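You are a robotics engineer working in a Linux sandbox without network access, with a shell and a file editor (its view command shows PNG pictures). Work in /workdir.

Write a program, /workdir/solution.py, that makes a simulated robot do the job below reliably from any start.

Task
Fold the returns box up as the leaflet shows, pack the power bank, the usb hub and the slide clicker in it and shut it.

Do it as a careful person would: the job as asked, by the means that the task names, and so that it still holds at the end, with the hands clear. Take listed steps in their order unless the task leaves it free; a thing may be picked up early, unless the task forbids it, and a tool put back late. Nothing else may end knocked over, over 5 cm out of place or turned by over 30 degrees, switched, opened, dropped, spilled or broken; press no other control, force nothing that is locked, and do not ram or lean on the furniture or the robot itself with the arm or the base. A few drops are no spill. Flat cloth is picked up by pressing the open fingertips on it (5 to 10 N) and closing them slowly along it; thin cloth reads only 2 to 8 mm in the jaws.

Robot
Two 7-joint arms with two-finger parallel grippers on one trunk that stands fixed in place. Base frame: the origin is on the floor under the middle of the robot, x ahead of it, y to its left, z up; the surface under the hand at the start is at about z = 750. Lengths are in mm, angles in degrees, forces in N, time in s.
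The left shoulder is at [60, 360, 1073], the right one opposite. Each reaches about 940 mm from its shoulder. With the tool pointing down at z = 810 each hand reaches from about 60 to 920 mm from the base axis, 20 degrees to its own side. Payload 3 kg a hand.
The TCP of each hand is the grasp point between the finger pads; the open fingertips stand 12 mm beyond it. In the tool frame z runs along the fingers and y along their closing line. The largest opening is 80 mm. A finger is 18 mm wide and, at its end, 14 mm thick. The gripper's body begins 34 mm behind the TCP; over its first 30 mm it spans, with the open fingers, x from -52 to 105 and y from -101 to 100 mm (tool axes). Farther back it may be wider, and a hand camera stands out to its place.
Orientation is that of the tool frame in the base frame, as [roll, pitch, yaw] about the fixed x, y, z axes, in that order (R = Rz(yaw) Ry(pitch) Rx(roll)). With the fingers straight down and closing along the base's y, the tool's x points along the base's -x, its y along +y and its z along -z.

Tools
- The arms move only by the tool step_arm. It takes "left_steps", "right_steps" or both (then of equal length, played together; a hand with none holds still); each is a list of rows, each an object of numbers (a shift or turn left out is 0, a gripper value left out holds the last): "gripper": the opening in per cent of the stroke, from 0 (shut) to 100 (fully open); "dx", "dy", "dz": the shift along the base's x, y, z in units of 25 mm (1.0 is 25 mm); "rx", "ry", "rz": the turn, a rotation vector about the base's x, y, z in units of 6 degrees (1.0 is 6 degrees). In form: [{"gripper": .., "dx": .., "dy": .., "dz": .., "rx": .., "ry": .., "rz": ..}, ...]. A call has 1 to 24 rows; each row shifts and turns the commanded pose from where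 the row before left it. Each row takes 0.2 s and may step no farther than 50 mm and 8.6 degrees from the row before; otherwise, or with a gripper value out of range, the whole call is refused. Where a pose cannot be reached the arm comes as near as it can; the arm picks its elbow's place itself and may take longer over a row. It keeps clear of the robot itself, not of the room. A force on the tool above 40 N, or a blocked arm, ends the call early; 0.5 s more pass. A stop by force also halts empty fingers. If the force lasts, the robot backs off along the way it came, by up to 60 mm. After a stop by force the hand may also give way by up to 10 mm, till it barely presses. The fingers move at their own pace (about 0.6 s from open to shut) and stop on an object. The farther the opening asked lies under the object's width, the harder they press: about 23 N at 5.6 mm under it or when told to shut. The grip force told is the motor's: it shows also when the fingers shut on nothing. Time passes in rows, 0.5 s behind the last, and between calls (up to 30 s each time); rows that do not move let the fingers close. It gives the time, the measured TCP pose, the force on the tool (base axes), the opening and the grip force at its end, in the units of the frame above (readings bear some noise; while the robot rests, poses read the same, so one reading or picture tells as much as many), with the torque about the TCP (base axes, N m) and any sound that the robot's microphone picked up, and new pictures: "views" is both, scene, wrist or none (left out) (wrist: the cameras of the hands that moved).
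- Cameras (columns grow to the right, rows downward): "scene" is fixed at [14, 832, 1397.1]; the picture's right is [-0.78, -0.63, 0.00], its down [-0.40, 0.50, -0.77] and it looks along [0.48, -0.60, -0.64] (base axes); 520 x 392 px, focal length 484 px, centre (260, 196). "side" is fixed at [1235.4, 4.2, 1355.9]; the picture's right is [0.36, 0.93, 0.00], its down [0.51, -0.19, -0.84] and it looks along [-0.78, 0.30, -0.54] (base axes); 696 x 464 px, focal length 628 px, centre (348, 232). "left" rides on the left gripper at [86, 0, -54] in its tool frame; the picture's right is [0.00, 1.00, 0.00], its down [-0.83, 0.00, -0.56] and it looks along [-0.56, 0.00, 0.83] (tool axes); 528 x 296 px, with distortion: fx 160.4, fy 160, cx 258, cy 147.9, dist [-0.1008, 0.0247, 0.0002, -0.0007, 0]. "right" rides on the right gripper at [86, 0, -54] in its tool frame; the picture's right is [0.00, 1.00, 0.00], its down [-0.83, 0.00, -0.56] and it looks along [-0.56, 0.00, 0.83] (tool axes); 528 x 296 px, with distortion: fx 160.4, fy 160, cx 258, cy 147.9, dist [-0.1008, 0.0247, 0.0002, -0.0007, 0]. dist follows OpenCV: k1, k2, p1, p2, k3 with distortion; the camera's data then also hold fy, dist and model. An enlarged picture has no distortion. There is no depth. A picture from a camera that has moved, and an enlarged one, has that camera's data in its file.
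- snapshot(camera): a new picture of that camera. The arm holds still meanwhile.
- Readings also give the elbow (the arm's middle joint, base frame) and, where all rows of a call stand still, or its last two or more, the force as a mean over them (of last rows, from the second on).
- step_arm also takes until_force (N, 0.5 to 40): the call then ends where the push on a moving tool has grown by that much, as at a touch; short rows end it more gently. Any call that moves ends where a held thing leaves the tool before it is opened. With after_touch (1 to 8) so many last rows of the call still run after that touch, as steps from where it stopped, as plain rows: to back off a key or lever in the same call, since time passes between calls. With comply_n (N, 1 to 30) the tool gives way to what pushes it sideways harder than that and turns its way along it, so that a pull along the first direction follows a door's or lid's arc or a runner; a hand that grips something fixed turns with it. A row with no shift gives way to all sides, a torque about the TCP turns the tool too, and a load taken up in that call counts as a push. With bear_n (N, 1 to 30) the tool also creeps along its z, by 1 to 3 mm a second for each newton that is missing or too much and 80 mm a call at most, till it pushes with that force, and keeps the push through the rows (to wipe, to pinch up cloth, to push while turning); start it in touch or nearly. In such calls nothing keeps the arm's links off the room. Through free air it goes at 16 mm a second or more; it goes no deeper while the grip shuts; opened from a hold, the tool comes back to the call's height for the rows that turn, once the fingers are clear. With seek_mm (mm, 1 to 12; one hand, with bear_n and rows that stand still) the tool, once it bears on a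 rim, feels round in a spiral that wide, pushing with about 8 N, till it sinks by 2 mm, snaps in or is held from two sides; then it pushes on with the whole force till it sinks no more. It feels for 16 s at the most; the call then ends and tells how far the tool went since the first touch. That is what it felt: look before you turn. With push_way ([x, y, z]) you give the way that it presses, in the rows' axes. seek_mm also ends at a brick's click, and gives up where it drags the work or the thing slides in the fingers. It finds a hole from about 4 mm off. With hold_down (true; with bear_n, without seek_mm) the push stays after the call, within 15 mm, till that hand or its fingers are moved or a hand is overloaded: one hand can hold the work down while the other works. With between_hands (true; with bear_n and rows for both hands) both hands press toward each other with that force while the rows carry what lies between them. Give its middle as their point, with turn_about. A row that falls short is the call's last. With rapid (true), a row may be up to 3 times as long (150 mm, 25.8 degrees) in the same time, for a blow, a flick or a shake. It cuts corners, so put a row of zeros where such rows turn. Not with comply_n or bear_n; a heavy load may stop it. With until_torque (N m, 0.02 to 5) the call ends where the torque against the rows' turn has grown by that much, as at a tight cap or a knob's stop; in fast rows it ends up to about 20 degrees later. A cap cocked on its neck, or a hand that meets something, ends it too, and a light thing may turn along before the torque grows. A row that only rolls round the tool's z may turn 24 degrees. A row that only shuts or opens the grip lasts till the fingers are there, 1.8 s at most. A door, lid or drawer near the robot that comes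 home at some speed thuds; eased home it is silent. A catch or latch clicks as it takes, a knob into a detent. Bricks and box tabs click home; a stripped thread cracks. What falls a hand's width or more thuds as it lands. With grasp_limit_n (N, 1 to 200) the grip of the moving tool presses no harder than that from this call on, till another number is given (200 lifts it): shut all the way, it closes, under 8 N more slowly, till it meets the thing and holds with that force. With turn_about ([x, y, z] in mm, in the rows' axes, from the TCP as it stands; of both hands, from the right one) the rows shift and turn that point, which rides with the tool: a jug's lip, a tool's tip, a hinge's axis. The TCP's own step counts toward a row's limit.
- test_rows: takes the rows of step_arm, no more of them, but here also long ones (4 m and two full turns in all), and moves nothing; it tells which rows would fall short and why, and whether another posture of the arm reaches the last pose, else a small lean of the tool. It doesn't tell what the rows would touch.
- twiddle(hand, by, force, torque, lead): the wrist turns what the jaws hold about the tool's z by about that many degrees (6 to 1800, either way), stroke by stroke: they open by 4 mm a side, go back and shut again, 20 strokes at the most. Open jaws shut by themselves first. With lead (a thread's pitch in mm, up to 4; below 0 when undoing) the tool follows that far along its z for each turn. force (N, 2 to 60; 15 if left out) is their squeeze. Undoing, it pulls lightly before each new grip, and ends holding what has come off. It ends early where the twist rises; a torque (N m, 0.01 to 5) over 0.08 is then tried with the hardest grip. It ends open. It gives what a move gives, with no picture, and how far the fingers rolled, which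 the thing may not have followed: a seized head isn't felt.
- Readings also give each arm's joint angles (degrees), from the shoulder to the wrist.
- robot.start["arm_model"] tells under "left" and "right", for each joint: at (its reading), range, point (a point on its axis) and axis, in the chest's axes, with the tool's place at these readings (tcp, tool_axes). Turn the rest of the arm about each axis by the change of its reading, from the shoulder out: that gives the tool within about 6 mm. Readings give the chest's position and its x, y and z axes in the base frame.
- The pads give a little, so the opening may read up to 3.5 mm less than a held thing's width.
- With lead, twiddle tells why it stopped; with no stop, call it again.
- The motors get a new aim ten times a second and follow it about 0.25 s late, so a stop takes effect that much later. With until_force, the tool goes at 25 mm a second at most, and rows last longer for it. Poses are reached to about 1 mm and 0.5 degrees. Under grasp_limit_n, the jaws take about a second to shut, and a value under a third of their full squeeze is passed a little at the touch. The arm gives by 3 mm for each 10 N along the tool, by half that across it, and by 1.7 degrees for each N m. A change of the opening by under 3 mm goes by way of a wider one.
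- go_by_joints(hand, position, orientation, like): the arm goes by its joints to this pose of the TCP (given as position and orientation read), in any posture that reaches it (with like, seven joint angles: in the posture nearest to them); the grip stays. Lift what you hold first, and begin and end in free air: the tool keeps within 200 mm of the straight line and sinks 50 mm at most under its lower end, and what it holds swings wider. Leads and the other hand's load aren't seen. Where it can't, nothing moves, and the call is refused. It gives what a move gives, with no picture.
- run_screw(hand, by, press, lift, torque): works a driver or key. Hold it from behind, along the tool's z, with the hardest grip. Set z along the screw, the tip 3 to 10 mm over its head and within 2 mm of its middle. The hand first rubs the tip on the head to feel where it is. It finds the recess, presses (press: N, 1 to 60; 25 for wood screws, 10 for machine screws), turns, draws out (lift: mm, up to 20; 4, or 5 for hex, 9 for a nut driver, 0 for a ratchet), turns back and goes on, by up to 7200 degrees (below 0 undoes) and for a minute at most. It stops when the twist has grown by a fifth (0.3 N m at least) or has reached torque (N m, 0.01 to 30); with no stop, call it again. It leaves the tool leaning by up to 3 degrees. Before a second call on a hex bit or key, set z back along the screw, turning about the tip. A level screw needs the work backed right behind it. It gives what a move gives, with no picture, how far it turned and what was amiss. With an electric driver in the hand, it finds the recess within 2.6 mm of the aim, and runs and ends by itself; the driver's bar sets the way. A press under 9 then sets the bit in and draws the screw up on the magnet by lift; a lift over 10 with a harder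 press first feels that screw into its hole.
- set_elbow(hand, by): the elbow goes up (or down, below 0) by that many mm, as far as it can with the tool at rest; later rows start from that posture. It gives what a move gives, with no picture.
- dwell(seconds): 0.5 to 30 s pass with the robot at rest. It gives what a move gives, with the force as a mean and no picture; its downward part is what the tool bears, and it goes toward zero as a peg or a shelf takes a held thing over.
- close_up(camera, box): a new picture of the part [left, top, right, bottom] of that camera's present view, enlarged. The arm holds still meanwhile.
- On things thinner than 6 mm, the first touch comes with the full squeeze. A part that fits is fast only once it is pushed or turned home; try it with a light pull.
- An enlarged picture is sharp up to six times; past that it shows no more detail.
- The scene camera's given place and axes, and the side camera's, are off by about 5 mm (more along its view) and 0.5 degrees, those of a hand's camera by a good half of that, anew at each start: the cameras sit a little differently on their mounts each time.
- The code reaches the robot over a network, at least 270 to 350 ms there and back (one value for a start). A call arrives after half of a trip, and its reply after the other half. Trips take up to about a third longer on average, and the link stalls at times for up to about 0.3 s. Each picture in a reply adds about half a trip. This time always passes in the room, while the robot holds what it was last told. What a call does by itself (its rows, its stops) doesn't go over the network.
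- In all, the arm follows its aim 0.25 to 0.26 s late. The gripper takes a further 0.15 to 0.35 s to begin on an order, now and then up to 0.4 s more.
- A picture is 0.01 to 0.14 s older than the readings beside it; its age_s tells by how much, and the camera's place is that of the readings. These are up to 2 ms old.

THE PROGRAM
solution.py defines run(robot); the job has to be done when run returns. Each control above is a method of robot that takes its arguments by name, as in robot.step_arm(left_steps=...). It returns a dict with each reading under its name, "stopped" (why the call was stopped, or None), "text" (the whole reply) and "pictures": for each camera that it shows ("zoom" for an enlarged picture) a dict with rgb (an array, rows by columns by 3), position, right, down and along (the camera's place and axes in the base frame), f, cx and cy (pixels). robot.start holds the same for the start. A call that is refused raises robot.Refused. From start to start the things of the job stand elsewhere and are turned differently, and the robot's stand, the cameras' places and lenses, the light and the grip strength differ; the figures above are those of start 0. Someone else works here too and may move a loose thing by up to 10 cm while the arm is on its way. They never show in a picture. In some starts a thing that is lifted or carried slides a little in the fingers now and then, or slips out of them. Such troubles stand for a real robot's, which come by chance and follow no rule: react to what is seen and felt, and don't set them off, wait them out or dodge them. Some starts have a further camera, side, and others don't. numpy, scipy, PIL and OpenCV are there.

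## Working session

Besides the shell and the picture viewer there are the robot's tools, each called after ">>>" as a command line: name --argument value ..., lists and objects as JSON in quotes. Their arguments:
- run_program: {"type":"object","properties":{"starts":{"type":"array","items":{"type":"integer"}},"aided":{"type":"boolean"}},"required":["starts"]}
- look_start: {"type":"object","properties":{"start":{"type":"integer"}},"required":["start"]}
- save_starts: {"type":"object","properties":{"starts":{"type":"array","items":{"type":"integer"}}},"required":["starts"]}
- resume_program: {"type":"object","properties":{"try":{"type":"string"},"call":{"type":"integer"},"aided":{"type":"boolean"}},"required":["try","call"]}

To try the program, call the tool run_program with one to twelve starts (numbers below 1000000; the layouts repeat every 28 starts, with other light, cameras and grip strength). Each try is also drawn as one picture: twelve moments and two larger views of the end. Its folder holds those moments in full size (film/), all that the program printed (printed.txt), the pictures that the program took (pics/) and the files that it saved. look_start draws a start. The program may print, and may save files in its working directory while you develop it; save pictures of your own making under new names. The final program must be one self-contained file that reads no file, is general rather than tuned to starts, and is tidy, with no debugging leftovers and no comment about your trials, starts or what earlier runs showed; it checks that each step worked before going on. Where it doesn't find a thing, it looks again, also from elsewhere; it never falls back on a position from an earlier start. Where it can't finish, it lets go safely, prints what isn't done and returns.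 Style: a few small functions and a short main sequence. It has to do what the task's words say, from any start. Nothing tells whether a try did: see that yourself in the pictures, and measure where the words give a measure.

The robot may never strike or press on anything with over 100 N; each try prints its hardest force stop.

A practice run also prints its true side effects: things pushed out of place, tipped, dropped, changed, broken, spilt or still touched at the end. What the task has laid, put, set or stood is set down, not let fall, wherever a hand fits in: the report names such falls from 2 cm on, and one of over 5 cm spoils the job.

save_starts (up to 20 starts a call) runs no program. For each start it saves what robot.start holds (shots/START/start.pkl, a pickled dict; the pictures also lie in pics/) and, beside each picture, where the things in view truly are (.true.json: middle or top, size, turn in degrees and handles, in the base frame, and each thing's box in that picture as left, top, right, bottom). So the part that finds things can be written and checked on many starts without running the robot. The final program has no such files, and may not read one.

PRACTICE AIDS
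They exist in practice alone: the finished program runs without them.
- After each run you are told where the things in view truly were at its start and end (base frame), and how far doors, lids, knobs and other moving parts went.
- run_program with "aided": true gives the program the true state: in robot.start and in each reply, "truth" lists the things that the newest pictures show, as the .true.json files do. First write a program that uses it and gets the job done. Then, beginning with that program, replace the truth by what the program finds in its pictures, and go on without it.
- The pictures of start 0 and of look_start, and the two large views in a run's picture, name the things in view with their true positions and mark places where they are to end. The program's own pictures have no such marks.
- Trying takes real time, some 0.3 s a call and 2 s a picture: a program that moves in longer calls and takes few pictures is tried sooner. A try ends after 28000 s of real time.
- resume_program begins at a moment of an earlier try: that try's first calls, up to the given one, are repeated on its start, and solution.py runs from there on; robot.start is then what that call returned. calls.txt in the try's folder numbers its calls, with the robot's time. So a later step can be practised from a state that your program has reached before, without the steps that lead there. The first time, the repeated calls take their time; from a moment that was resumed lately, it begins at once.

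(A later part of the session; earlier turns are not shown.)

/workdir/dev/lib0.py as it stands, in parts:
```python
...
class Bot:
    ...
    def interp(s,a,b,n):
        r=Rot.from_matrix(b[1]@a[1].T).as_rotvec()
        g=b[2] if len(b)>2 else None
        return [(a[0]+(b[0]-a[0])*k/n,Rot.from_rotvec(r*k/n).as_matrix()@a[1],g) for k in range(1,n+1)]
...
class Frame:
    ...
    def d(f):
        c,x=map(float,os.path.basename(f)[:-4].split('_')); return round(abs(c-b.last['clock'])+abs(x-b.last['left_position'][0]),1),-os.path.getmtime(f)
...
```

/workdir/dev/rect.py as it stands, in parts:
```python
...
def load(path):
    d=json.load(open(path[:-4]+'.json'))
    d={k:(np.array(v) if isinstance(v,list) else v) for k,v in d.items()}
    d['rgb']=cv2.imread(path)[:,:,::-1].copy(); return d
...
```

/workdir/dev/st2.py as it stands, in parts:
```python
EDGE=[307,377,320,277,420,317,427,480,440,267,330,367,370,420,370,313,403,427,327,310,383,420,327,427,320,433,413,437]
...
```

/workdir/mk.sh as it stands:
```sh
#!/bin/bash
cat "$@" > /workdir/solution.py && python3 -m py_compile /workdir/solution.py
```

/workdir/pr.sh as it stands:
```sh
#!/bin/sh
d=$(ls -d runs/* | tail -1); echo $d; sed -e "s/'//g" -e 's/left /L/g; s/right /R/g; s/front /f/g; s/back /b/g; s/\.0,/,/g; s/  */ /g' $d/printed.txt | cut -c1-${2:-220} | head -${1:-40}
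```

```bash
cd /workdir; ls -ld --time-style=full-iso runs/03[6-9]* runs/03[6-9]*/solution.py runs/03[6-9]*/film.png | cut -c30-; cat dev/lay.py; python3 - <<'EOF'
import json,glob,pickle
S=pickle.load(open('shots/11/start.pkl','rb')); print(S.keys())
t=json.load(open(sorted(glob.glob('shots/11/pics/*scene.true.json'))[0]))
print(json.dumps(t)[:1500])
EOF
```

```text
096 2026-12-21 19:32:14.077581466 +0000 runs/036_start11
431 1970-01-01 00:00:00.000000000 +0000 runs/036_start11/film.png
494 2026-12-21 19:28:15.143333852 +0000 runs/036_start11/solution.py
096 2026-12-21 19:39:41.337596881 +0000 runs/037_start11
082 1970-01-01 00:00:00.000000000 +0000 runs/037_start11/film.png
801 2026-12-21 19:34:02.053041809 +0000 runs/037_start11/solution.py
096 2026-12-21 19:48:06.405614288 +0000 runs/038_start11
573 1970-01-01 00:00:00.000000000 +0000 runs/038_start11/film.png
279 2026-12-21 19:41:31.829505809 +0000 runs/038_start11/solution.py
096 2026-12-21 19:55:20.417629246 +0000 runs/039_start11
154 1970-01-01 00:00:00.000000000 +0000 runs/039_start11/film.png
623 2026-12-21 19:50:00.409280854 +0000 runs/039_start11/solution.py
import json,glob,numpy as np,pickle
for s in range(28):
    T={}
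    for f in glob.glob(f'shots/{s}/pics/*.true.json'):
        for t in json.load(open(f))['things']: T[t['name'].replace('returns box ','')]=t
    c=np.array(T['returns box']['centre'][:2]); d=np.array(T['lid']['centre'][:2])-c; yaw=np.degrees(np.arctan2(d[1],d[0]))-90
    u=np.array([np.cos(np.radians(yaw)),np.sin(np.radians(yaw))]); v=np.array([-u[1],u[0]])
    L,R=np.array([60,360]),np.array([60,-360])
    far=c+170*u; near=c-170*u
    it=[(np.round((np.array(T[n]['centre'][:2])-c)@np.column_stack([u,v])).astype(int).tolist()) if n in T else None for n in('power bank','usb hub','slide clicker')]
    st=pickle.load(open(f'shots/{s}/start.pkl','rb'))
    print(s,c,round(yaw),'far',far.round(),'dL',round(np.linalg.norm(far-L)),'dR',round(np.linalg.norm(far-R)),'near',near.round(),'dL',round(np.linalg.norm(near-L)),'dR',round(np.linalg.norm(near-R)),'cR',round(np.linalg.norm(c-R)),it,list(st['pictures']))
dict_keys(['stopped', 'text', 'clock', 'left_position', 'left_orientation', 'left_wrist_force', 'left_wrist_torque', 'left_opening', 'left_grasp_force', 'left_joint angles', 'left_elbow', 'right_position', 'right_orientation', 'right_wrist_force', 'right_wrist_torque', 'right_opening', 'right_grasp_force', 'right_joint angles', 'right_elbow', 'chest position', 'chest axes', 'pictures', 'arm_model'])
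{"time_s": 0.0, "things": [{"name": "returns box", "centre": [575.0, 242.0, 751.0], "size": [203.0, 153.0, 3.0], "yaw": 15.0, "tilt": 0, "foot_top_z": [750.0, 753.0], "box": [158, 158, 264, 227]}, {"name": "power bank", "centre": [444.0, -135.0, 760.0], "size": [44.0, 92.0, 20.0], "yaw": 85.0, "tilt": 0, "foot_top_z": [750.0, 770.0], "box": [316, 93, 350, 119]}, {"name": "returns box inside", "top": [575.0, 244.0, 753.0], "size": [176.0, 116.0], "yaw": 15.0}, {"name": "usb hub", "centre": [739.0, -1.0, 759.0], "size": [96.0, 34.0, 19.0], "yaw": -53.0, "tilt": 0, "foot_top_z": [750.0, 769.0], "box": [199, 85, 212, 115]}, {"name": "slide clicker", "centre": [638.0, -137.0, 760.0], "size": [36.0, 100.0, 20.0], "yaw": 76.0, "tilt": 0, "foot_top_z": [750.0, 770.0], "box": [273, 85, 281, 94]}, {"name": "returns box left side", "centre": [453.0, 209.0, 751.0], "moves": "turns", "axis": [-0.26, 0.96, 0.0], "pivot": [477.0, 215.0, 751.0], "now": 0.0, "shut_open": [90.0, 0.0], "box": [249, 174, 285, 231]}, {"name": "returns box left back ear", "centre": [426.0, 307.0, 751.0], "handles": [[430.0, 331.0, 751.0]], "moves": "turns", "axis": [0.96, 0.26, 0.0], "pivot": [433.0, 279.0, 751.0], "now": 0.0, "shut_open": [90.0, 0.0], "box": [244, 226, 271, 253]}, {"name": "returns box back wall", "centre": [548.0, 341.0, 751.0], "moves": "turns", "axis": [0.96, 0.26, 0.0], "pivot": [555.0, 316.0, 751.0], "now": -0.0, "shut_open": [90.0, 0.0], "box": [150, 210, 249, 248]}, {"name": "returns box l
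```

```bash
cd /workdir; python3 - <<'EOF'
import json,glob,numpy as np
L,R=np.array([60,360]),np.array([60,-360])
exec(open('dev/st2.py').readline())
for s in range(28):
    T={}
    for f in glob.glob(f'shots/{s}/pics/*.true.json'):
        for t in json.load(open(f))['things']: T[t['name'].replace('returns box ','')]=t
    c=np.array(T['returns box']['centre'][:2]); d=np.array(T['lid']['centre'][:2])-c; yaw=np.degrees(np.arctan2(d[1],d[0]))-90
    u=np.array([np.cos(np.radians(yaw)),np.sin(np.radians(yaw))]); v=np.array([-u[1],u[0]])
    if s==11: print({k:[((np.array(h[:2])-c)@np.column_stack([u,v])).round().tolist() for h in t['handles']] for k,t in T.items() if 'handles' in t})
    P=lambda a,b:c+a*u+b*v
    it=[(int(np.linalg.norm(np.array(T[n]['centre'][:2])-R)),int(T[n]['centre'][0]-EDGE[s]),int(T[n]['centre'][1])) if n in T else None for n in('power bank','usb hub','slide clicker')]
    print(s,EDGE[s],c.astype(int),round(yaw),'R',round(np.linalg.norm(P(-30,-150)-R)),'L',round(np.linalg.norm(P(0,190)-L)),round(np.linalg.norm(P(60,230)-L)),it)
EOF
```

```text
0 307 [491 329] -21 R 660 L 521 593 [(575, 201, 2), (767, 354, 117), (674, 322, 3)]
1 377 [649 244] -3 R 716 L 602 669 [(477, 71, -81), (574, 205, -121), (732, 337, -30)]
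2 320 [494 263] 41 R 706 L 314 349 [(553, 150, 12), (432, 135, -183), (683, 341, -34)]
3 277 [518 137] -8 R 538 L 487 551 [(316, 47, -186), (459, 207, -183), (357, 117, -232)]
4 420 [618  61] 24 R 650 L 498 524 [(456, 90, -283), (597, 221, -220), (695, 322, -223)]
5 317 [496 156] -24 R 523 L 513 584 [(692, 379, -86), (594, 278, -101), (708, 437, -217)]
6 427 [576 181] -21 R 598 L 585 655 [(802, 418, -191), (512, 74, -98), (667, 267, -152)]
7 480 [705 333] -4 R 814 L 679 749 [(759, 220, 49), (672, 203, -108), (783, 318, -98)]
8 440 [704 194] -1 R 733 L 647 710 [(485, 41, -118), (612, 165, -81), (793, 359, -72)]
9 267 [448 176] 25 R 574 L 309 350 [(381, 100, -133), (431, 201, -219), (585, 317, -98)]
10 330 [512 229] -41 R 596 L 576 648 [(463, 70, -45), (533, 188, -87), (683, 331, -34)]
{'left back ear': [[-116.0, 124.0]], 'left front ear': [[-116.0, -125.0]], 'left lid wing': [[-132.0, 215.0]], 'inner wall': [[0.0, -176.0]], 'right back ear': [[123.0, 124.0]]}
11 367 [575 242] 15 R 692 L 469 525 [(445, 77, -135), (768, 372, -1), (619, 271, -137)]
12 370 [679  92] -25 R 623 L 705 774 [(433, 83, -178), (536, 189, -164), (666, 341, -215)]
13 420 [676  99] -15 R 636 L 668 734 [(525, 165, -346), (525, 146, -217), (646, 286, -378)]
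14 370 [505 108] 11 R 545 L 413 459 [(447, 84, -147), (547, 194, -146), (517, 204, -302)]
15 313 [534 132] 2 R 565 L 468 525 [(450, 79, -56), (534, 248, -175), (685, 390, -123)]
16 403 [601 120] 29 R 676 L 455 482 [(502, 108, -138), (634, 255, -147), (735, 350, -114)]
17 427 [621 165] 25 R 705 L 482 521 [(880, 460, -57), (429, 41, -227), (603, 191, -130)]
18 327 [527 183] 20 R 627 L 402 449 [(386, 113, -291), (479, 49, 1), (622, 295, -92)]
19 310 [464 112] 10 R 513 L 375 422 [(428, 146, -196), (740, 450, -119), (562, 239, -81)]
20 383 [553  96] -22 R 524 L 571 639 [(461, 91, -156), (593, 232, -150), (585, 256, -270)]
21 420 [572  77] -30 R 522 L 617 687 [(470, 75, -182), (787, 341, -2), (528, 148, -214)]
22 327 [627 332] -19 R 744 L 646 718 [(485, 115, -60), (796, 391, 89), (632, 265, -18)]
23 427 [585 135] 11 R 627 L 489 539 [(458, 72, -226), (606, 200, -144), (792, 387, -117)]
24 320 [517 209] -1 R 596 L 463 528 [(495, 134, -59), (719, 418, -119), (525, 232, -175)]
25 433 [696 160] -4 R 703 L 648 711 [(481, 63, -156), (596, 167, -107), (748, 334, -113)]
26 413 [570 178] 9 R 634 L 480 536 [(707, 335, -195), (503, 143, -276), (561, 143, -96)]
27 437 [568 173] 18 R 650 L 448 495 [(540, 88, -84), (846, 399, -21), (677, 246, -94)]
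```

```bash
cd /workdir
cat > dev/core.py <<'EOF'
import math

import cv2
import numpy as np
from scipy.spatial.transform import Rotation

TABLE = 750.0
X, Y, Z = np.eye(3)
DOWN = np.diag([-1.0, 1.0, -1.0])
HANDS = ("left", "right")


class Trouble(Exception):
    """A step did not go as planned."""


# ---------------------------------------------------------------- geometry

def vec(*values):
    return np.array(values, float)


def cos_sin(degrees):
    return math.cos(math.radians(degrees)), math.sin(math.radians(degrees))


def turn(axis, degrees):
    axis = np.asarray(axis, float)
    return Rotation.from_rotvec(axis / np.linalg.norm(axis) * math.radians(degrees)).as_matrix()


def upright(yaw, lean=(0, 0)):
    """Fingers down, turned by yaw, the hand leaning by so many degrees toward x and y."""
    axes = turn(Z, yaw) @ DOWN
    amount = math.hypot(*lean)
    return turn([-lean[1], lean[0], 0], amount) @ axes if amount else axes


class Pose:
    """Place and axes of a hand's TCP, with the opening in mm (None keeps it)."""

    def __init__(self, point, axes, gap=None):
        self.point, self.axes, self.gap = np.asarray(point, float), axes, gap

    def shifted(self, by):
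        return Pose(self.point + by, self.axes, self.gap)

    def opened(self, gap):
        return Pose(self.point, self.axes, gap)

    def swung(self, centre, axis, degrees):
        rotation = turn(axis, degrees)
        return Pose(centre + rotation @ (self.point - centre), rotation @ self.axes, self.gap)


class Frame:
    """A frame that lies on the table."""

    def __init__(self, x, y, yaw):
        self.origin, self.yaw, self.axes = vec(x, y, TABLE), yaw, turn(Z, yaw)

    def point(self, *local):
        return self.origin + self.axes @ vec(*local)

    def local(self, point):
        return (point - self.origin) @ self.axes

    def child(self, x, y, yaw=0):
        return Frame(*self.point(x, y, 0)[:2], self.yaw + yaw)

    def tip(self, local, axes, gap=None, edge=0):
        """The pose that has the fingertips' middle (or their edge, along the tool's x) there."""
        return Pose(self.point(*(vec(*local) - axes @ vec(edge, 0, 12))), self.axes @ axes, gap)


# ---------------------------------------------------------------- arms

class Arms:
    """Moves the hands through poses and keeps the newest readings."""

    HOME = {"left": Pose((420, 480, 1000), upright(-60)), "right": Pose((420, -380, 1000), upright(60))}

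    def __init__(self, robot):
        self.robot, self.reading = robot, robot.start
        self.aim, self.heard = {}, ""
        self.sync(*HANDS)

    def call(self, control, **arguments):
        reply = getattr(self.robot, control)(**arguments)
        if "left_position" in reply:
            self.reading = reply
        return reply

    def pose(self, hand):
        axes = Rotation.from_euler("xyz", self.reading[hand + "_orientation"], degrees=True)
        return Pose(self.reading[hand + "_position"], axes.as_matrix())

    def force(self, hand):
        return vec(*self.reading[hand + "_wrist_force"])

    def gap(self, hand):
        return self.reading[hand + "_opening"]

    def sync(self, *hands):
        self.aim.update({hand: self.pose(hand) for hand in hands})

    def wait(self, seconds):
        self.call("dwell", seconds=seconds)

    def move(self, mm=40, deg=8, rest=0, options=None, **ways):
        """Takes each named hand through its pose or poses, in rows of at most mm and deg."""
        ways = {hand: way if isinstance(way, list) else [way] for hand, way in ways.items()}
        rows = {hand: [] for hand in ways}
        for k in range(max(map(len, ways.values()))):
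            legs = {}
            for hand, way in ways.items():
                start, goal = self.aim[hand], way[min(k, len(way) - 1)]
                spin = Rotation.from_matrix(goal.axes @ start.axes.T).as_rotvec(degrees=True)
                legs[hand] = (goal.point - start.point, spin, goal.gap)
                self.aim[hand] = goal
            count = max(1, *(math.ceil(max(np.linalg.norm(shift) / mm, np.linalg.norm(spin) / deg))
                             for shift, spin, _ in legs.values()))
            for hand, (shift, spin, gap) in legs.items():
                row = dict(zip(("dx", "dy", "dz", "rx", "ry", "rz"),
                               (np.r_[shift / 25, spin / 6] / count).tolist()))
                if gap is not None:
                    row["gripper"] = float(np.clip(gap / 0.8, 0, 100))
                rows[hand] += [row] * count
        rows = {hand: steps + [{"dx": 0.0}] * rest for hand, steps in rows.items()}
        for first in range(0, max(map(len, rows.values())), 24):
            steps = {hand + "_steps": steps[first:first + 24] for hand, steps in rows.items()}
            reply = self.call("step_arm", **steps, **(options or {}))
            if reply["stopped"] or "out of reach" in reply["text"]:
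                self.sync(*HANDS)
                raise Trouble(reply["stopped"] or [l for l in reply["text"].split("\n") if "out of reach" in l][0])

    def wrist_yaw(self, hand, axes):
        """The yaw of these axes, within the range that this hand's wrist turns through."""
        lowest = -265 if hand == "left" else -95
        yaw = math.degrees(math.atan2(axes[1, 0] + axes[0, 1], axes[0, 0] - axes[1, 1])) + 180
        return (yaw - lowest) % 360 + lowest

    def travel(self, over=90, **goals):
        """Up, across at this height over the table, and down to poses in free air."""
        ways = {}
        for hand, goal in goals.items():
            start, height = self.aim[hand], TABLE + over + 12
            up, across = (np.r_[end.point[:2], max(end.point[2], height)] for end in (start, goal))
            yaw = (self.wrist_yaw(hand, start.axes) + self.wrist_yaw(hand, goal.axes)) / 2
            ways[hand] = [Pose(up, start.axes), Pose((up + across) / 2, upright(yaw), goal.gap),
                          Pose(across, goal.axes, goal.gap), goal]
        self.move(rest=1, **ways)
        self.sync(*goals)
        self.move(**goals)

    def home(self, *hands, over=90):
        self.travel(over, **{hand: self.HOME[hand] for hand in hands or HANDS})

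EOF
cat > dev/steps.py <<'EOF'

# ---------------------------------------------------------------- folding

SIDE, WALL, EAR = 101.6, 76.5, 73.2
WING, FLAP = 97.0, 270.6


def spot(box, u, v, height, axes, gap):
    """The pose whose lowest fingertip edge is at that height over a place of the box."""
    corners = np.array([[x, y, 12] for x in (-9, 9) for y in (-14 - gap / 2, 14 + gap / 2)]) @ axes.T
    lowest = corners[corners[:, 2] < corners[:, 2].min() + 0.5].mean(0)
    return Pose(box.point(*(vec(u, v, height) - lowest)), box.axes @ axes, gap)


def press(arms, box, hand, u, v, axes, gap=80, force=16):
    """Holds the card down on the table with the fingertips."""
    arms.travel(**{hand: spot(box, u, v, 10, axes, gap)})
    free = arms.force(hand)[2]
    arms.move(mm=1.5, rest=2, **{hand: spot(box, u, v, -2, axes, gap)})
    for _ in range(3):
        missing = force - (arms.force(hand)[2] - free)
        if missing < 2:
            break
        arms.move(mm=1.5, rest=2, **{hand: arms.aim[hand].shifted(-Z * missing / 2.8)})
    show(arms, box, 'press', hand)


def pinch(arms, hand, pose, gap=50):
    """Straddles an upright panel from above and shuts on it."""
    arms.travel(80, **{hand: pose.opened(gap)})
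    arms.move(rest=2, **{hand: [pose.opened(g) for g in (38, 26, 16, 8, 0)]})
    if not 1 < arms.gap(hand) < 6:
        raise Trouble("the panel is not in the fingers")


def let_go(arms, hand, gap=40):
    arms.move(rest=3, **{hand: arms.aim[hand].opened(gap)})
    arms.move(mm=15, **{hand: arms.aim[hand].shifted(45 * Z)})


def sweep(crease, length, angle, lean, yaw, gap, deep=14, bite=0):
    """The pose whose fingers' sides hold a panel at that angle; the crease's x points outward."""
    cos, sin = cos_sin(angle)
    along, under, finger = vec(cos, sin), vec(sin, -cos), vec(*cos_sin(lean)[::-1])
    x, z = (length - bite) * along + 1.5 * under - deep * (finger if angle < 90 - lean else along)
    axes = upright(yaw, (lean, 0))
    return crease.tip((x, 0, z + 1.5), axes, gap, edge=-9 * np.sign(axes[0, 0]))


def fold(arms, hand, crease, length, start, top, yaw, gap, leans, deep, back):
    """Takes a panel by its raised or overhanging edge and creases it well past upright."""
    def at(angle, bite=0):
        lean = np.interp(angle, [start, 45, 100, 150], leans)
        return sweep(crease, length, angle, lean, yaw, gap, min(14, deep + (angle - start) / 5), bite)

    arms.travel(**{hand: at(start, -10)})
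    arms.move(mm=2, rest=1, **{hand: at(start, 2)})
    show(arms, crease, 'bite', hand)
    rise = [at(a, max(0, 1 - (a - start) / 15)) for a in np.arange(start + 3, 90, 4)]
    angle = top + 4
    arms.move(rest=1, **{hand: rise + [at(a) for a in np.linspace(92, angle, 14)]})
    per_degree = (at(top).point[2] - at(top + 1).point[2])
    for _ in range(3):
        short = (arms.pose(hand).point[2] - at(top).point[2]) / per_degree
        if short < 1.5:
            break
        angle += min(6, 1.2 * short)
        arms.move(mm=2, rest=1, **{hand: at(angle)})
    arms.wait(25)
    show(arms, crease, f'top {angle:.0f}', hand)
    arms.move(**{hand: [at(a) for a in np.linspace(top, back, 12)]})


def slide_box(arms, box, goal):
    """Slides the flat blank over the table under both hands' fingertips."""
    grips = {"left": (0, 190, upright(-90)), "right": (-30, -150, upright(90))}

    def poses(share, height):
        place = Frame(*(box.origin + share * (goal.origin - box.origin))[:2],
                      box.yaw + share * (goal.yaw - box.yaw))
        return {hand: place.tip((u, v, height), axes, 0) for hand, (u, v, axes) in grips.items()}

    arms.travel(**poses(0, 10))
    arms.move(mm=1.5, rest=2, **poses(0, -1))
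    show(arms, box, 'slide')
    way = [poses(share, -1) for share in np.linspace(0, 1, 5)[1:]]
    arms.move(mm=1.8, **{hand: [step[hand] for step in way] for hand in HANDS})
    show(arms, goal, 'slid')
    arms.move(mm=5, **poses(1, 20))


def lift_far_panels(arms, box):
    """Pins the far side and far wing and tilts the rest of the blank, which leaves both raised."""
    press(arms, box, "left", 124, 150, upright(-180, (8, 0)), force=20)
    crease = box.child(SIDE, 10, 180)

    def at(angle, bite):
        return sweep(crease, 254.6, angle, 25, 180, 70, bite=bite)

    arms.travel(right=at(0, -10))
    arms.move(mm=2, rest=1, right=at(0, 1))
    arms.move(right=[at(a, 2) for a in [1, 2, 3, 4.5, *range(6, 45, 2)]])
    arms.wait(8)
    show(arms, box, 'page')
    arms.move(right=[at(a, 2) for a in np.linspace(44, 21, 7)])
    arms.move(right=[at(a, 0) for a in np.linspace(19, 0, 8)] + [at(0, -10)],
              left=[arms.aim["left"].shifted(z * Z) for z in range(5, 50, 5)])


def fold_near_side(arms, box, start):
    press(arms, box, "left", 60, 45, upright(-90, (0, 25)), gap=40, force=18)
    fold(arms, "right", box.child(-SIDE, -10, 180), 51.4, start, 151, 180, 70, (25, 25, 25, 10), 14, 76)


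def fold_far_side(arms, box, start):
    press(arms, box, "right", -55, -20, upright(0, (0, -15)), gap=40, force=20)
    fold(arms, "left", box.child(SIDE, 10), 51.4, start, 151, 0, 70, (10, 25, 25, 10), 8, 76)


def fold_ear(arms, box, hand, side, end, start):
    """Pinches an ear of an upright side and swings it in."""
    def at(angle):
        cos, sin = cos_sin(angle)
        place = (side * (SIDE - 50 * sin), end * (EAR + 50 * cos), 29)
        return box.tip(place, upright(-90 * end + side * end * angle), 0)

    pinch(arms, hand, at(start))
    arms.move(**{hand: [at(a) for a in np.linspace(start, 151, 25)[1:]]})
    arms.wait(20)
    show(arms, box, 'ear', hand)
    arms.move(**{hand: [at(a) for a in np.linspace(151, 90, 9)[1:]]})
    let_go(arms, hand, 30)


def raise_front(arms, box):
    """Tips the tray back by its far side to get behind the front strip's edge, and raises that."""
    wall = box.tip((SIDE, 42, 25), upright(-90, (0, 20)), 0)
    crease = box.child(25, -WALL, -90)

    def tipped(angle):
        return wall.swung(box.point(0, WALL, 1.5), -box.axes[:, 0], angle)

    def at(angle, bite=0):
        return sweep(crease, 107.5, angle, 15, 180, 80, bite=bite)

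    pinch(arms, "left", wall)
    arms.move(left=[tipped(a) for a in np.linspace(0, 9, 5)])
    arms.travel(right=at(14, -12))
    arms.move(mm=2, rest=1, right=at(14, 2.5))
    show(arms, box, 'bite')
    arms.move(left=[tipped(a) for a in np.linspace(9, 0, 7)], right=[at(a, 2.5) for a in np.linspace(14, 21, 7)])
    arms.move(rest=3, right=[at(a, max(0, 2.5 - (a - 21) / 15)) for a in np.linspace(24, 82, 17)])
    show(arms, box, 'up')
    arms.move(right=[at(a) for a in np.linspace(80, 38, 7)] + [at(38, -20)])
    let_go(arms, "left", 50)


def roll_front(arms, box, start):
    """Pushes the front wall up, rolls the inner wall over the ears and pinches its tabs home."""
    def behind(angle, clear=0):
        cos, sin = cos_sin(angle)
        return box.tip((0, -WALL - 107.5 * cos - 1.5 * sin - 48 - clear, 107.5 * sin - 13.5), upright(0), 60)

    def over(angle, gap=None, up=0):
        def way(a):
            cos, sin = cos_sin(a)
            return vec(-cos, sin)
        v, z = vec(-WALL, 52.6) + 6.8 * way(angle / 2 + 45) + 36 * way(angle) + 1.5 * way(angle - 90)
        pad = v - 12 * np.clip((190 - angle) / 40, 0, 1)
        gap = pad + WALL + 1.5 if gap is None else gap
        return box.tip((0, pad - gap / 2, z + up), upright(0), gap)

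    press(arms, box, "left", 0, 112, upright(-90, (0, 15)))
    arms.travel(120, right=behind(start, 8))
    arms.move(right=[behind(a) for a in np.linspace(start, 86, 9)] + [over(a, 60) for a in range(90, 181, 6)], rest=1)
    show(arms, box, '180', 'right'); truth(arms)
    arms.move(right=[over(a, g) for a, g in ((187, 60), (195, 60), (202, 56), (208, 50), (213, 44), (218, 40))], rest=2)
    show(arms, box, '218', 'right'); truth(arms)
    arms.move(right=[over(a, up=(a - 218) / 10) for a in range(224, 249, 6)], rest=2)
    show(arms, box, '248', 'right'); truth(arms)
    home = over(270, up=7)
    arms.move(right=[over(258, up=5), home, home.opened(0)], rest=4)
    show(arms, box, 'pinch', 'right'); truth(arms)
    arms.move(mm=2, rest=2, right=home.shifted(-6 * Z).opened(0))
    show(arms, box, 'down', 'right'); truth(arms)
    arms.move(rest=3, right=arms.aim["right"].opened(40))
    show(arms, box, 'open', 'right'); truth(arms)


def fold_far_wing(arms, box, start, top):
    press(arms, box, "right", -38, 200, upright(0, (-20, 0)), force=18)
    fold(arms, "left", box.child(WING, 214), 44, start, top, 180, 30, (10, 25, 25, 20), 8, 80)


def fold_near_wing(arms, box, start, top):
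    press(arms, box, "left", 58, 247, upright(-90, (0, 25)), gap=40, force=18)
    fold(arms, "right", box.child(-WING, 203, 180), 44, start, top, 180, 20, (25, 25, 25, 15), 14, 80)


def lift_flap(arms, box):
    """Pins the flap and tilts the lid by its near wing, which leaves the flap raised."""
    press(arms, box, "left", 25, 293, upright(-90, (0, 18)), force=20)
    wing = box.tip((-WING, 205, 22), upright(90, (0, -18)), 0)
    pinch(arms, "right", wing, 60)

    def at(angle):
        return wing.swung(box.point(0, FLAP, 1.5), -box.axes[:, 0], angle)

    arms.move(right=[at(a) for a in np.linspace(0, 42, 15)])
    arms.wait(8)
    show(arms, box, 'flap'); truth(arms)
    arms.move(right=[at(a) for a in np.linspace(42, 21, 7)])
    arms.move(right=[at(a) for a in np.linspace(19, 0, 8)], left=[arms.aim["left"].shifted(z * Z) for z in range(5, 45, 5)])
    let_go(arms, "right", 50)


def fold_flap(arms, box, start, top):
    press(arms, box, "right", 0, 160, upright(90, (0, -8)), force=18)
    fold(arms, "left", box.child(0, FLAP, 90), 42.4, start, top, 180, 70, (10, 20, 20, 20), 8, 80)


# ---------------------------------------------------------------- items

def carry(arms, item, goal, floor=0):
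    """Takes an item across its width and sets it down at the goal; both frames' x is its length."""
    arms.travel(right=item.tip((0, 0, 7), upright(0), 70))
    arms.move(rest=4, right=arms.aim["right"].opened(0))
    show(arms, item, 'held', 'right')
    width = arms.gap("right")
    arms.travel(right=goal.tip((0, 0, floor + 14), upright(0)))
    arms.move(mm=2, rest=1, right=goal.tip((0, 0, floor + 6.5), upright(0)))
    let_go(arms, "right", width + 14)

EOF
cat > dev/aid.py <<'EOF'

import pickle, glob, os
np.set_printoptions(precision=1, suppress=True, linewidth=200)
EDGE=[307,377,320,277,420,317,427,480,440,267,330,367,370,420,370,313,403,427,327,310,383,420,327,427,320,433,413,437]
T={}; N=[0]; CAMS={}
_call=Arms.call
def _counted(self,control,**a):
    r=_call(self,control,**a); N[0]+=1; note(r)
    for l in r['text'].split('\n'):
        if 'sound' in l.lower() or 'click' in l.lower().replace('clicker','') or 'thud' in l: print('   HEARD',l[:140])
    return r
Arms.call=_counted
def note(r):
    for t in r.get('truth') or []: T[t['name'].replace('returns box ','')]=t
def show(arms,F,tag,*hands):
    o=[]
    for h in hands or HANDS:
        p=arms.pose(h).point
        o.append(f"{h[0]} p{F.local(p)} e{F.axes.T@(p-arms.aim[h].point)} f{F.axes.T@arms.force(h)} o{arms.gap(h)} g{arms.reading[h+'_grasp_force']}")
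    print(tag,arms.reading['clock'],' | '.join(o))
def truth(arms,tag='',cams=('side',)):
    seen={}
    for c in cams:
        r=arms.call('snapshot',camera=c if c in CAMS else 'scene')
        for t in r.get('truth') or []: seen[t['name'].replace('returns box ','')]=t
    b=T['returns box']
    print('  ',tag,' '.join(f"{k.replace('left ','N').replace('right ','F').replace('front ','f').replace('back ','b').replace('lid ','')}={t['now']:.0f}" for k,t in sorted(seen.items()) if 'now' in t and abs(t['now'])>0.9),[round(v) for v in b['centre']],b['yaw'],b['tilt'])
    return Frame(b['centre'][0],b['centre'][1],b['yaw'])
def see(arms,tag=''): return truth(arms,tag,('side','scene'))
def ang(n): return T[n]['now']
def item(name):
    t=T[name]; yaw=t['yaw']+(90 if t['size'][1]>t['size'][0] else 0)
    return Frame(t['centre'][0],t['centre'][1],(yaw+30)%180-30)
def ck(arms,name):
    arms.wait(0.5)
    pickle.dump(dict(aim={h:(p.point,p.axes,p.gap) for h,p in arms.aim.items()},n=N[0],T=T,cams=CAMS,name=name,edge=G['edge']),open(f"/workdir/ck/n_{arms.reading['clock']}_{arms.reading['left_position'][0]}.pkl",'wb'))
    print('CHECKPOINT',name,'call',N[0])
G={}
def begin(robot):
    arms=Arms(robot); note(robot.start)
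    if robot.start['clock']==0:
        CAMS.update({c:None for c in robot.start['pictures']})
        c=T['returns box']['centre']
        import json
        def d(s):
            for f in glob.glob(f'/workdir/shots/{s}/pics/*.true.json'):
                for t in json.load(open(f))['things']:
                    if t['name']=='returns box': return abs(t['centre'][0]-c[0])+abs(t['centre'][1]-c[1])
            return 1e9
        G['edge']=EDGE[min(range(28),key=d)]
        return arms,None
    def d(f):
        c,x=map(float,os.path.basename(f)[2:-4].split('_')); return round(abs(c-arms.reading['clock'])+abs(x-arms.reading['left_position'][0]),1),-os.path.getmtime(f)
    f=min(glob.glob('/workdir/ck/n_*.pkl'),key=d); S=pickle.load(open(f,'rb')); print('resume',S['name'],d(f)[0])
    T.update(S['T']); CAMS.update(S['cams']); N[0]=S['n']; G['edge']=S['edge']
    return arms,S['name']
def stages(robot,steps):
    arms,done=begin(robot)
    names=[s.__name__ for s in steps]
    for s in steps[names.index(done)+1 if done else 0:]:
        try:
            s(arms)
        except Trouble as e:
            print('TROUBLE in',s.__name__,e); show(arms,see(arms),'at'); return
        ck(arms,s.__name__)
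EOF
cat > dev/m1.py <<'EOF'
ITEMS=('power bank','usb hub','slide clicker')
def parked(arms):
    arms.home('left'); see(arms)
    for k,n in enumerate(sorted(ITEMS,key=lambda n:T[n]['centre'][0])):
        carry(arms,item(n),Frame(max(G['edge']+60,380)+90*k,-330,90))
def slid(arms):
    for k in range(3):
        box=see(arms); goal=Frame(G['edge']+117,20,0)
        if abs(box.origin[0]-goal.origin[0])<6 and abs(box.origin[1]-20)<25 and abs(box.yaw)<2: break
        slide_box(arms,box,goal)
def paged(arms):
    lift_far_panels(arms,see(arms))
def sides(arms):
    fold_near_side(arms,see(arms),0); box=see(arms); arms.home('left')
    fold_far_side(arms,box,ang('right side')); arms.home()
def ears(arms):
    box=see(arms); press(arms,box,'left',0,215,upright(-90))
    for s in(1,-1): fold_ear(arms,box,'right',s,-1,-26)
    arms.home(); box=see(arms); press(arms,box,'right',0,-160,upright(90))
    for s in(1,-1): fold_ear(arms,box,'left',s,1,-26)
    arms.home()
def raised(arms):
    raise_front(arms,see(arms))
def rolled(arms):
    box=see(arms); roll_front(arms,box,ang('front wall'))
def run(robot):
    stages(robot,[parked,slid,paged,sides,ears,raised,rolled])
EOF
./mk.sh dev/core.py dev/steps.py dev/aid.py dev/m1.py
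python3 - <<'EOF'
exec(open('/workdir/dev/core.py').read())
for y in(-200,-90,0,30,170,240):
    for l in((0,0),(25,0),(10,-20)):
        print(y,round(Arms.wrist_yaw(None,'left',upright(y,l))),round(Arms.wrist_yaw(None,'right',upright(y,l))),end=' | ')
    print()
EOF
```

```text
-200 -200 160 | -200 -200 160 | -200 -200 160 | 
-90 -90 -90 | -90 -90 -90 | -90 -90 -90 | 
0 0 0 | 0 0 0 | 0 0 0 | 
30 30 30 | 30 30 30 | 30 30 30 | 
170 -190 170 | 170 -190 170 | 170 -190 170 | 
240 -120 240 | 240 -120 240 | 240 -120 240 | 
```

>>> run_program --starts '[11]' --aided true

```text
start 11: the program ran to its end; ended at 552 s after 181 calls; force stops 0; side effects: returns box front is still touched; returns box inner is still touched; returns box back is still touched; picture: runs/040_start11/film.png
truly, at the start (base frame, mm): returns box middle [575.0, 242.0, 751.0], turned 15.0 degrees; power bank middle [444.0, -135.0, 760.0], turned 85.0 degrees; returns box inside top [575.0, 244.0, 753.0], turned 15.0 degrees; usb hub middle [739.0, -1.0, 759.0], turned -53.0 degrees; slide clicker middle [638.0, -137.0, 760.0], turned 76.0 degrees; returns box left side middle [453.0, 209.0, 751.0], turned to 0.0 degrees (shut 90.0, open 0.0); returns box left back ear middle [426.0, 307.0, 751.0], turned to 0.0 degrees (shut 90.0, open 0.0); returns box back wall middle [548.0, 341.0, 751.0], turned to -0.0 degrees (shut 90.0, open 0.0); returns box left front ear middle [480.0, 110.0, 751.0], turned to -0.0 degrees (shut 90.0, open 0.0); returns box front wall middle [602.0, 144.0, 751.0], turned to -0.0 degrees (shut 90.0, open 0.0); returns box left lid wing middle [409.0, 407.0, 751.0], turned to 0.0 degrees (shut 90.0, open 0.0); returns box wall top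 middle [610.0, 116.0, 751.0], turned to -0.0 degrees (shut 90.0, open 0.0); returns box lid middle [522.0, 434.0, 751.0], turned to 0.0 degrees (shut 90.0, open 0.0); returns box inner wall middle [617.0, 88.0, 751.0], turned to -0.0 degrees (shut 90.0, open 0.0); returns box right side middle [698.0, 276.0, 751.0], turned to 0.0 degrees (shut 90.0, open 0.0); returns box right back ear middle [671.0, 374.0, 751.0], turned to 0.0 degrees (shut 90.0, open 0.0)
truly, at the end (base frame, mm): returns box middle [495.0, 18.0, 751.0], turned 1.0 degrees; power bank middle [428.0, -330.0, 760.0], turned -180.0 degrees; returns box inside top [495.0, 19.0, 753.0], turned 1.0 degrees; usb hub middle [608.0, -331.0, 759.0], turned -90.0 degrees; slide clicker middle [517.0, -330.0, 760.0], turned -180.0 degrees; returns box wall top middle [496.0, -56.0, 802.0], turned to 96.7 degrees (shut 90.0, open 0.0); returns box inner wall middle [496.0, -39.0, 781.0], turned to 51.9 degrees (shut 90.0, open 0.0); returns box back wall middle [492.0, 120.0, 751.0], turned to 0.0 degrees (shut 90.0, open 0.0); returns box front wall middle [496.0, -59.0, 777.0], turned to 89.2 degrees (shut 90.0, open 0.0); returns box left front ear middle [424.0, -57.0, 777.0], turned to 89.7 degrees (shut 90.0, open 0.0); returns box right front ear middle [568.0, -54.0, 777.0], turned to 89.7 degrees (shut 90.0, open 0.0); returns box right back ear middle [566.0, 92.0, 777.0], turned to 90.2 degrees (shut 90.0, open 0.0); returns box left back ear middle [420.0, 89.0, 777.0], turned to 90.3 degrees (shut 90.0, open 0.0); returns box lid middle [490.0, 217.0, 751.0], turned to 0.0 degrees (shut 90.0, open 0.0); returns box left side middle [393.0, 15.0, 777.0], turned to 90.3 degrees (shut 90.0, open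 0.0); returns box right side middle [596.0, 20.0, 777.0], turned to 90.3 degrees (shut 90.0, open 0.0)
truly, parts that move: returns box left side turns from 90 (shut) to 0 (open) degrees: 0 at the start, 0 to 154.5 on the way, 90.3 at the end; returns box left back ear turns from 90 (shut) to 0 (open) degrees: 0 at the start, -58 to 151.3 on the way, 90.3 at the end; returns box back wall turns from 90 (shut) to 0 (open) degrees: -0 at the start, -2.6 to 7.5 on the way, 0 at the end; returns box left front ear turns from 90 (shut) to 0 (open) degrees: -0 at the start, -56.4 to 150.9 on the way, 89.7 at the end; returns box front wall turns from 90 (shut) to 0 (open) degrees: -0 at the start, -2.6 to 90.5 on the way, 89.2 at the end; returns box left lid wing turns from 90 (shut) to 0 (open) degrees: 0 at the start, 0 to 0.3 on the way, 0.2 at the end; returns box wall top turns from 90 (shut) to 0 (open) degrees: -0 at the start, -0.3 to 97.6 on the way, 96.7 at the end; returns box lid turns from 90 (shut) to 0 (open) degrees: 0 at the start, -0.1 to 1.9 on the way, 0 at the end
 f[-3.8  2.3 16.6] o40.0 g0.1
bite 181.4 r p[57.3  0.  -4.5] e[0.6 0.  1.1] f[ 2.3  1.1 -0.2] o70.3 g0.0
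top 165 219.3 r p[-23.6   0.2  28.6] e[1.2 0.2 5.8] f[ 1.   2.5 10.4] o70.3 g0.2
    Nbear=-32 Nfear=-31 Nside=92 Fwing=17 Fside=18 [496, 20, 751] 1.0 0
press 239.4 r p[-53.4   9.   21.2] e[ 1.6 -0.7  8.3] f[-2.7 -0.8 18.2] o39.6 g0.1
bite 247.4 l p[58.4 -0.2 17.8] e[ 1.3 -0.2  0.4] f[-0.5  0.4 -0.3] o69.8 g0.1
top 172 287.0 l p[-20.3   0.1  31.5] e[ 5.6  0.1 13.1] f[ 6.7  2.3 23.7] o69.7 g0.1
CHECKPOINT sides call 102
    Nbear=-32 Nfear=-31 Ffear=-17 Fwing=17 [494, 20, 752] 1.0 0
press 307.1 l p[  0.9 215.7  15.1] e[0.9 0.7 6.5] f[-1.6  1.3 17.3] o79.9 g0.0
ear 341.2 r p[ 78.1 -30.2  42. ] e[ 0.7 -0.7  1. ] f[ 2.  -4.   1.3] o2.6 g29.5
ear 382.3 r p[-76.4 -30.4  41.2] e[ 0.9 -0.9  0.2] f[0.8 0.9 0.6] o3.0 g29.1
    Nbear=-32 Nfear=90 Ffear=90 Fwing=17 [494, 19, 752] 1.0 0
press 404.2 r p[  -0.7 -160.5   15. ] e[-0.7 -0.5  7. ] f[-3.4 -1.5 17.4] o79.9 g0.5
ear 438.8 l p[79.7 29.1 42.2] e[ 2.4 -0.4  1.2] f[ 1.3  3.9 -0.3] o2.6 g28.9
ear 478.5 l p[-76.7  29.7  41. ] e[0.7 0.3 0. ] f[ 0.3 -0.1  0. ] o2.6 g29.2
CHECKPOINT ears call 151
    Nbear=90 Nfear=90 Ffear=90 Fwing=17 [494, 19, 752] 1.0 0
bite 509.6 l p[102.   52.1  42.2] e[0.4 0.2 1.6] f[-0.8  0.3  1.4] o2.9 g29.0 | r p[  23.4 -186.9   19.6] e[-1.6 -0.  -1.6] f[ 0.5 -0.2  0.5] o79.8 g0.0
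up 516.8 l p[101.6  45.9  37.5] e[ 0.  -0.2  1.2] f[0.7 1.8 0.2] o2.5 g29.3 | r p[  23.4 -102.6  101.6] e[-1.6  0.2 -1.5] f[ 0.4 -2.   0.4] o79.8 g0.1
CHECKPOINT raised call 166
    fwall=37 inner wall=1 Nbear=90 Nfear=90 Fbear=90 Ffear=90 Fwing=17 Fside=89 wall top=1 [494, 19, 752] 1.0 0
press 532.3 l p[  0.7 105.9  16.7] e[ 0.7 -0.5  4.8] f[-2.2  1.3 14.5] o79.6 g0.1
180 544.6 r p[  0.2 -67.3  70.6] e[ 0.2  1.4 -0.3] f[ 1.4 -2.8  2.2] o59.1 g0.0
    fwall=90 inner wall=10 Nbear=90 Nfear=90 Nside=90 Fbear=90 Ffear=90 Fside=89 wall top=76 [494, 19, 751] 1.0 0
218 547.7 r p[  0.6 -60.1  48.3] e[0.6 1.  1.7] f[ 1.  -1.4  6.1] o40.4 g0.3
    fwall=88 inner wall=22 Nbear=90 Nfear=90 Nside=90 Fbear=90 Ffear=90 Fside=90 wall top=98 [494, 18, 751] 1.0 0
TROUBLE in rolled stopped in row 7 (right hand): the held thing left the tool; the commanded pose is now the measured one
    fwall=89 inner wall=52 Nbear=90 Nfear=90 Nside=90 Fbear=90 Ffear=90 Fside=90 wall top=97 [495, 18, 751] 1.0 0
at 550.7 l p[ -0.  107.3  17.1] e[0. 0. 0.] f[ 0.1 -0.5  0.4] o79.8 g0.0 | r p[ -1.1 -66.9  41.8] e[0. 0. 0.] f[ 0.1 -0.5  1.5] o23.6 g3.1
```

```bash
cd /workdir; ./pr.sh 48 200
```

```text
runs/040_start11
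 [575, 242, 751] 15.0 0
held 12.0 r p[ 0.4 0.4 19.6] e[0.4 0.4 0.6] f[-0.4 0.4 -0.3] o43.5 g28.8
held 31.7 r p[-0.3 0.7 19. ] e[-0.3 0.7 0. ] f[-0.5 -0.2 0.4] o35.2 g29.3
held 50.4 r p[ 0.1 -0.7 20. ] e[ 0.1 -0.7 1. ] f[0.3 0.7 0.7] o33.5 g28.2
CHECKPOINT parked call 29
 [575, 242, 751] 15.0 0
slide 71.9 l p[ 1.5 190. 15.2] e[ 1.5 -0. 4.2] f[-1.4 0.3 7.7] o0.1 g19.8 | r p[ -30.2 -151.2 15.3] e[-0.2 -1.2 4.3] f[-1.8 -2.6 9. ] o0.0 g22.3
slid 105.6 l p[ -0.1 189.6 15.3] e[-0.1 -0.4 4.3] f[0. 5.2 9.4] o0.1 g20.5 | r p[ -26.6 -147.5 15.1] e[3.4 2.5 4.1] f[ 3. 2.7 11.8] o0.0 g22.7
 [498, 35, 752] 1.0 0
slide 114.7 l p[ 0.1 191. 15.2] e[0.1 1. 4.2] f[-3.3 0.2 11.7] o0.1 g19.7 | r p[ -30.2 -151.8 15.1] e[-0.2 -1.8 4.1] f[-0.2 -0.2 12. ] o0.0 g22.6
slid 118.8 l p[ 2.4 192.6 15.2] e[2.4 2.6 4.2] f[ 3. 4.7 10. ] o0.1 g20.0 | r p[ -28.6 -150.7 15.1] e[ 1.4 -0.7 4.1] f[0.4 2.4 8.8] o0.0 g22.1
 [485, 21, 752] 0.0 0
CHECKPOINT slid call 51
 [485, 21, 752] 0.0 0
press 133.9 l p[116.5 148.9 16. ] e[-0.3 -1.1 6.8] f[-7.2 1.2 19.2] o79.7 g0.0
page 156.7 l p[118.5 148.7 16.6] e[ 1.7 -1.3 7.4] f[-0.8 -0.4 15.8] o80.0 g0.1 | r p[-88.6 10.1 171.1] e[-0.1 0.1 0.8] f[-2.4 -1.3 0.4] o70.1 g0.0
CHECKPOINT paged call 65
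 Nside=1 Fwing=17 Fside=18 [493, 20, 752] 1.0 0
press 174.2 l p[61.3 41.8 17.7] e[ 1.3 -0.1 8.2] f[-3.8 2.3 16.6] o40.0 g0.1
bite 181.4 r p[57.3 0. -4.5] e[0.6 0. 1.1] f[ 2.3 1.1 -0.2] o70.3 g0.0
top 165 219.3 r p[-23.6 0.2 28.6] e[1.2 0.2 5.8] f[ 1. 2.5 10.4] o70.3 g0.2
 Nbear=-32 Nfear=-31 Nside=92 Fwing=17 Fside=18 [496, 20, 751] 1.0 0
press 239.4 r p[-53.4 9. 21.2] e[ 1.6 -0.7 8.3] f[-2.7 -0.8 18.2] o39.6 g0.1
bite 247.4 l p[58.4 -0.2 17.8] e[ 1.3 -0.2 0.4] f[-0.5 0.4 -0.3] o69.8 g0.1
top 172 287.0 l p[-20.3 0.1 31.5] e[ 5.6 0.1 13.1] f[ 6.7 2.3 23.7] o69.7 g0.1
CHECKPOINT sides call 102
 Nbear=-32 Nfear=-31 Ffear=-17 Fwing=17 [494, 20, 752] 1.0 0
press 307.1 l p[ 0.9 215.7 15.1] e[0.9 0.7 6.5] f[-1.6 1.3 17.3] o79.9 g0.0
ear 341.2 r p[ 78.1 -30.2 42. ] e[ 0.7 -0.7 1. ] f[ 2. -4. 1.3] o2.6 g29.5
ear 382.3 r p[-76.4 -30.4 41.2] e[ 0.9 -0.9 0.2] f[0.8 0.9 0.6] o3.0 g29.1
 Nbear=-32 Nfear=90 Ffear=90 Fwing=17 [494, 19, 752] 1.0 0
press 404.2 r p[ -0.7 -160.5 15. ] e[-0.7 -0.5 7. ] f[-3.4 -1.5 17.4] o79.9 g0.5
ear 438.8 l p[79.7 29.1 42.2] e[ 2.4 -0.4 1.2] f[ 1.3 3.9 -0.3] o2.6 g28.9
ear 478.5 l p[-76.7 29.7 41. ] e[0.7 0.3 0. ] f[ 0.3 -0.1 0. ] o2.6 g29.2
CHECKPOINT ears call 151
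 Nbear=90 Nfear=90 Ffear=90 Fwing=17 [494, 19, 752] 1.0 0
bite 509.6 l p[102. 52.1 42.2] e[0.4 0.2 1.6] f[-0.8 0.3 1.4] o2.9 g29.0 | r p[ 23.4 -186.9 19.6] e[-1.6 -0. -1.6] f[ 0.5 -0.2 0.5] o79.8 g0.0
up 516.8 l p[101.6 45.9 37.5] e[ 0. -0.2 1.2] f[0.7 1.8 0.2] o2.5 g29.3 | r p[ 23.4 -102.6 101.6] e[-1.6 0.2 -1.5] f[ 0.4 -2. 0.4] o79.8 g0.1
CHECKPOINT raised call 166
 fwall=37 inner wall=1 Nbear=90 Nfear=90 Fbear=90 Ffear=90 Fwing=17 Fside=89 wall top=1 [494, 19, 752] 1.0 0
press 532.3 l p[ 0.7 105.9 16.7] e[ 0.7 -0.5 4.8] f[-2.2 1.3 14.5] o79.6 g0.1
180 544.6 r p[ 0.2 -67.3 70.6] e[ 0.2 1.4 -0.3] f[ 1.4 -2.8 2.2] o59.1 g0.0
 fwall=90 inner wall=10 Nbear=90 Nfear=90 Nside=90 Fbear=90 Ffear=90 Fside=89 wall top=76 [494, 19, 751] 1.0 0
218 547.7 r p[ 0.6 -60.1 48.3] e[0.6 1. 1.7] f[ 1. -1.4 6.1] o40.4 g0.3
 fwall=88 inner wall=22 Nbear=90 Nfear=90 Nside=90 Fbear=90 Ffear=90 Fside=90 wall top=98 [494, 18, 751] 1.0 0
TROUBLE in rolled stopped in row 7 (Rhand): the held thing Lthe tool; the commanded pose is now the measured one
 fwall=89 inner wall=52 Nbear=90 Nfear=90 Nside=90 Fbear=90 Ffear=90 Fside=90 wall top=97 [495, 18, 751] 1.0 0
at 550.7 l p[ -0. 107.3 17.1] e[0. 0. 0.] f[ 0.1 -0.5 0.4] o79.8 g0.0 | r p[ -1.1 -66.9 41.8] e[0. 0. 0.] f[ 0.1 -0.5 1.5] o23.6 g3.1
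```

```bash
cd /workdir; python3 - <<'EOF'
s=open('dev/steps.py').read()
a=s.index("    arms.move(right=[behind(a) for a in np.linspace(start, 86, 9)]"); b=s.index("def fold_far_wing")
s=s[:a]+'''    arms.move(right=[behind(a) for a in np.linspace(start, 86, 9)] + [over(a, 60) for a in range(90, 196, 7)], rest=1)
    arms.move(right=[over(a, g) for a, g in ((202, 56), (208, 50), (214, 44), (220, 38), (228, 33), (236, 28))], rest=3)
    show(arms, box, '236', 'right'); truth(arms)
    level = arms.pose("right").point[2] - TABLE - 12
    shut = box.tip((0, -73.1, level + 1), upright(0), 0)
    try:
        arms.move(right=shut, mm=4, rest=6)
    except Trouble as e: print(e)
    show(arms, box, 'pinch', 'right'); truth(arms)
    arms.move(mm=2, rest=2, right=shut.shifted(-6 * Z))
    show(arms, box, 'down', 'right'); truth(arms)
    arms.move(rest=3, right=arms.aim["right"].opened(40))
    show(arms, box, 'open', 'right'); truth(arms)


'''+s[b:]
open('dev/steps.py','w').write(s)
EOF
./mk.sh dev/core.py dev/steps.py dev/aid.py dev/m1.py
```

```text
(no output)
```

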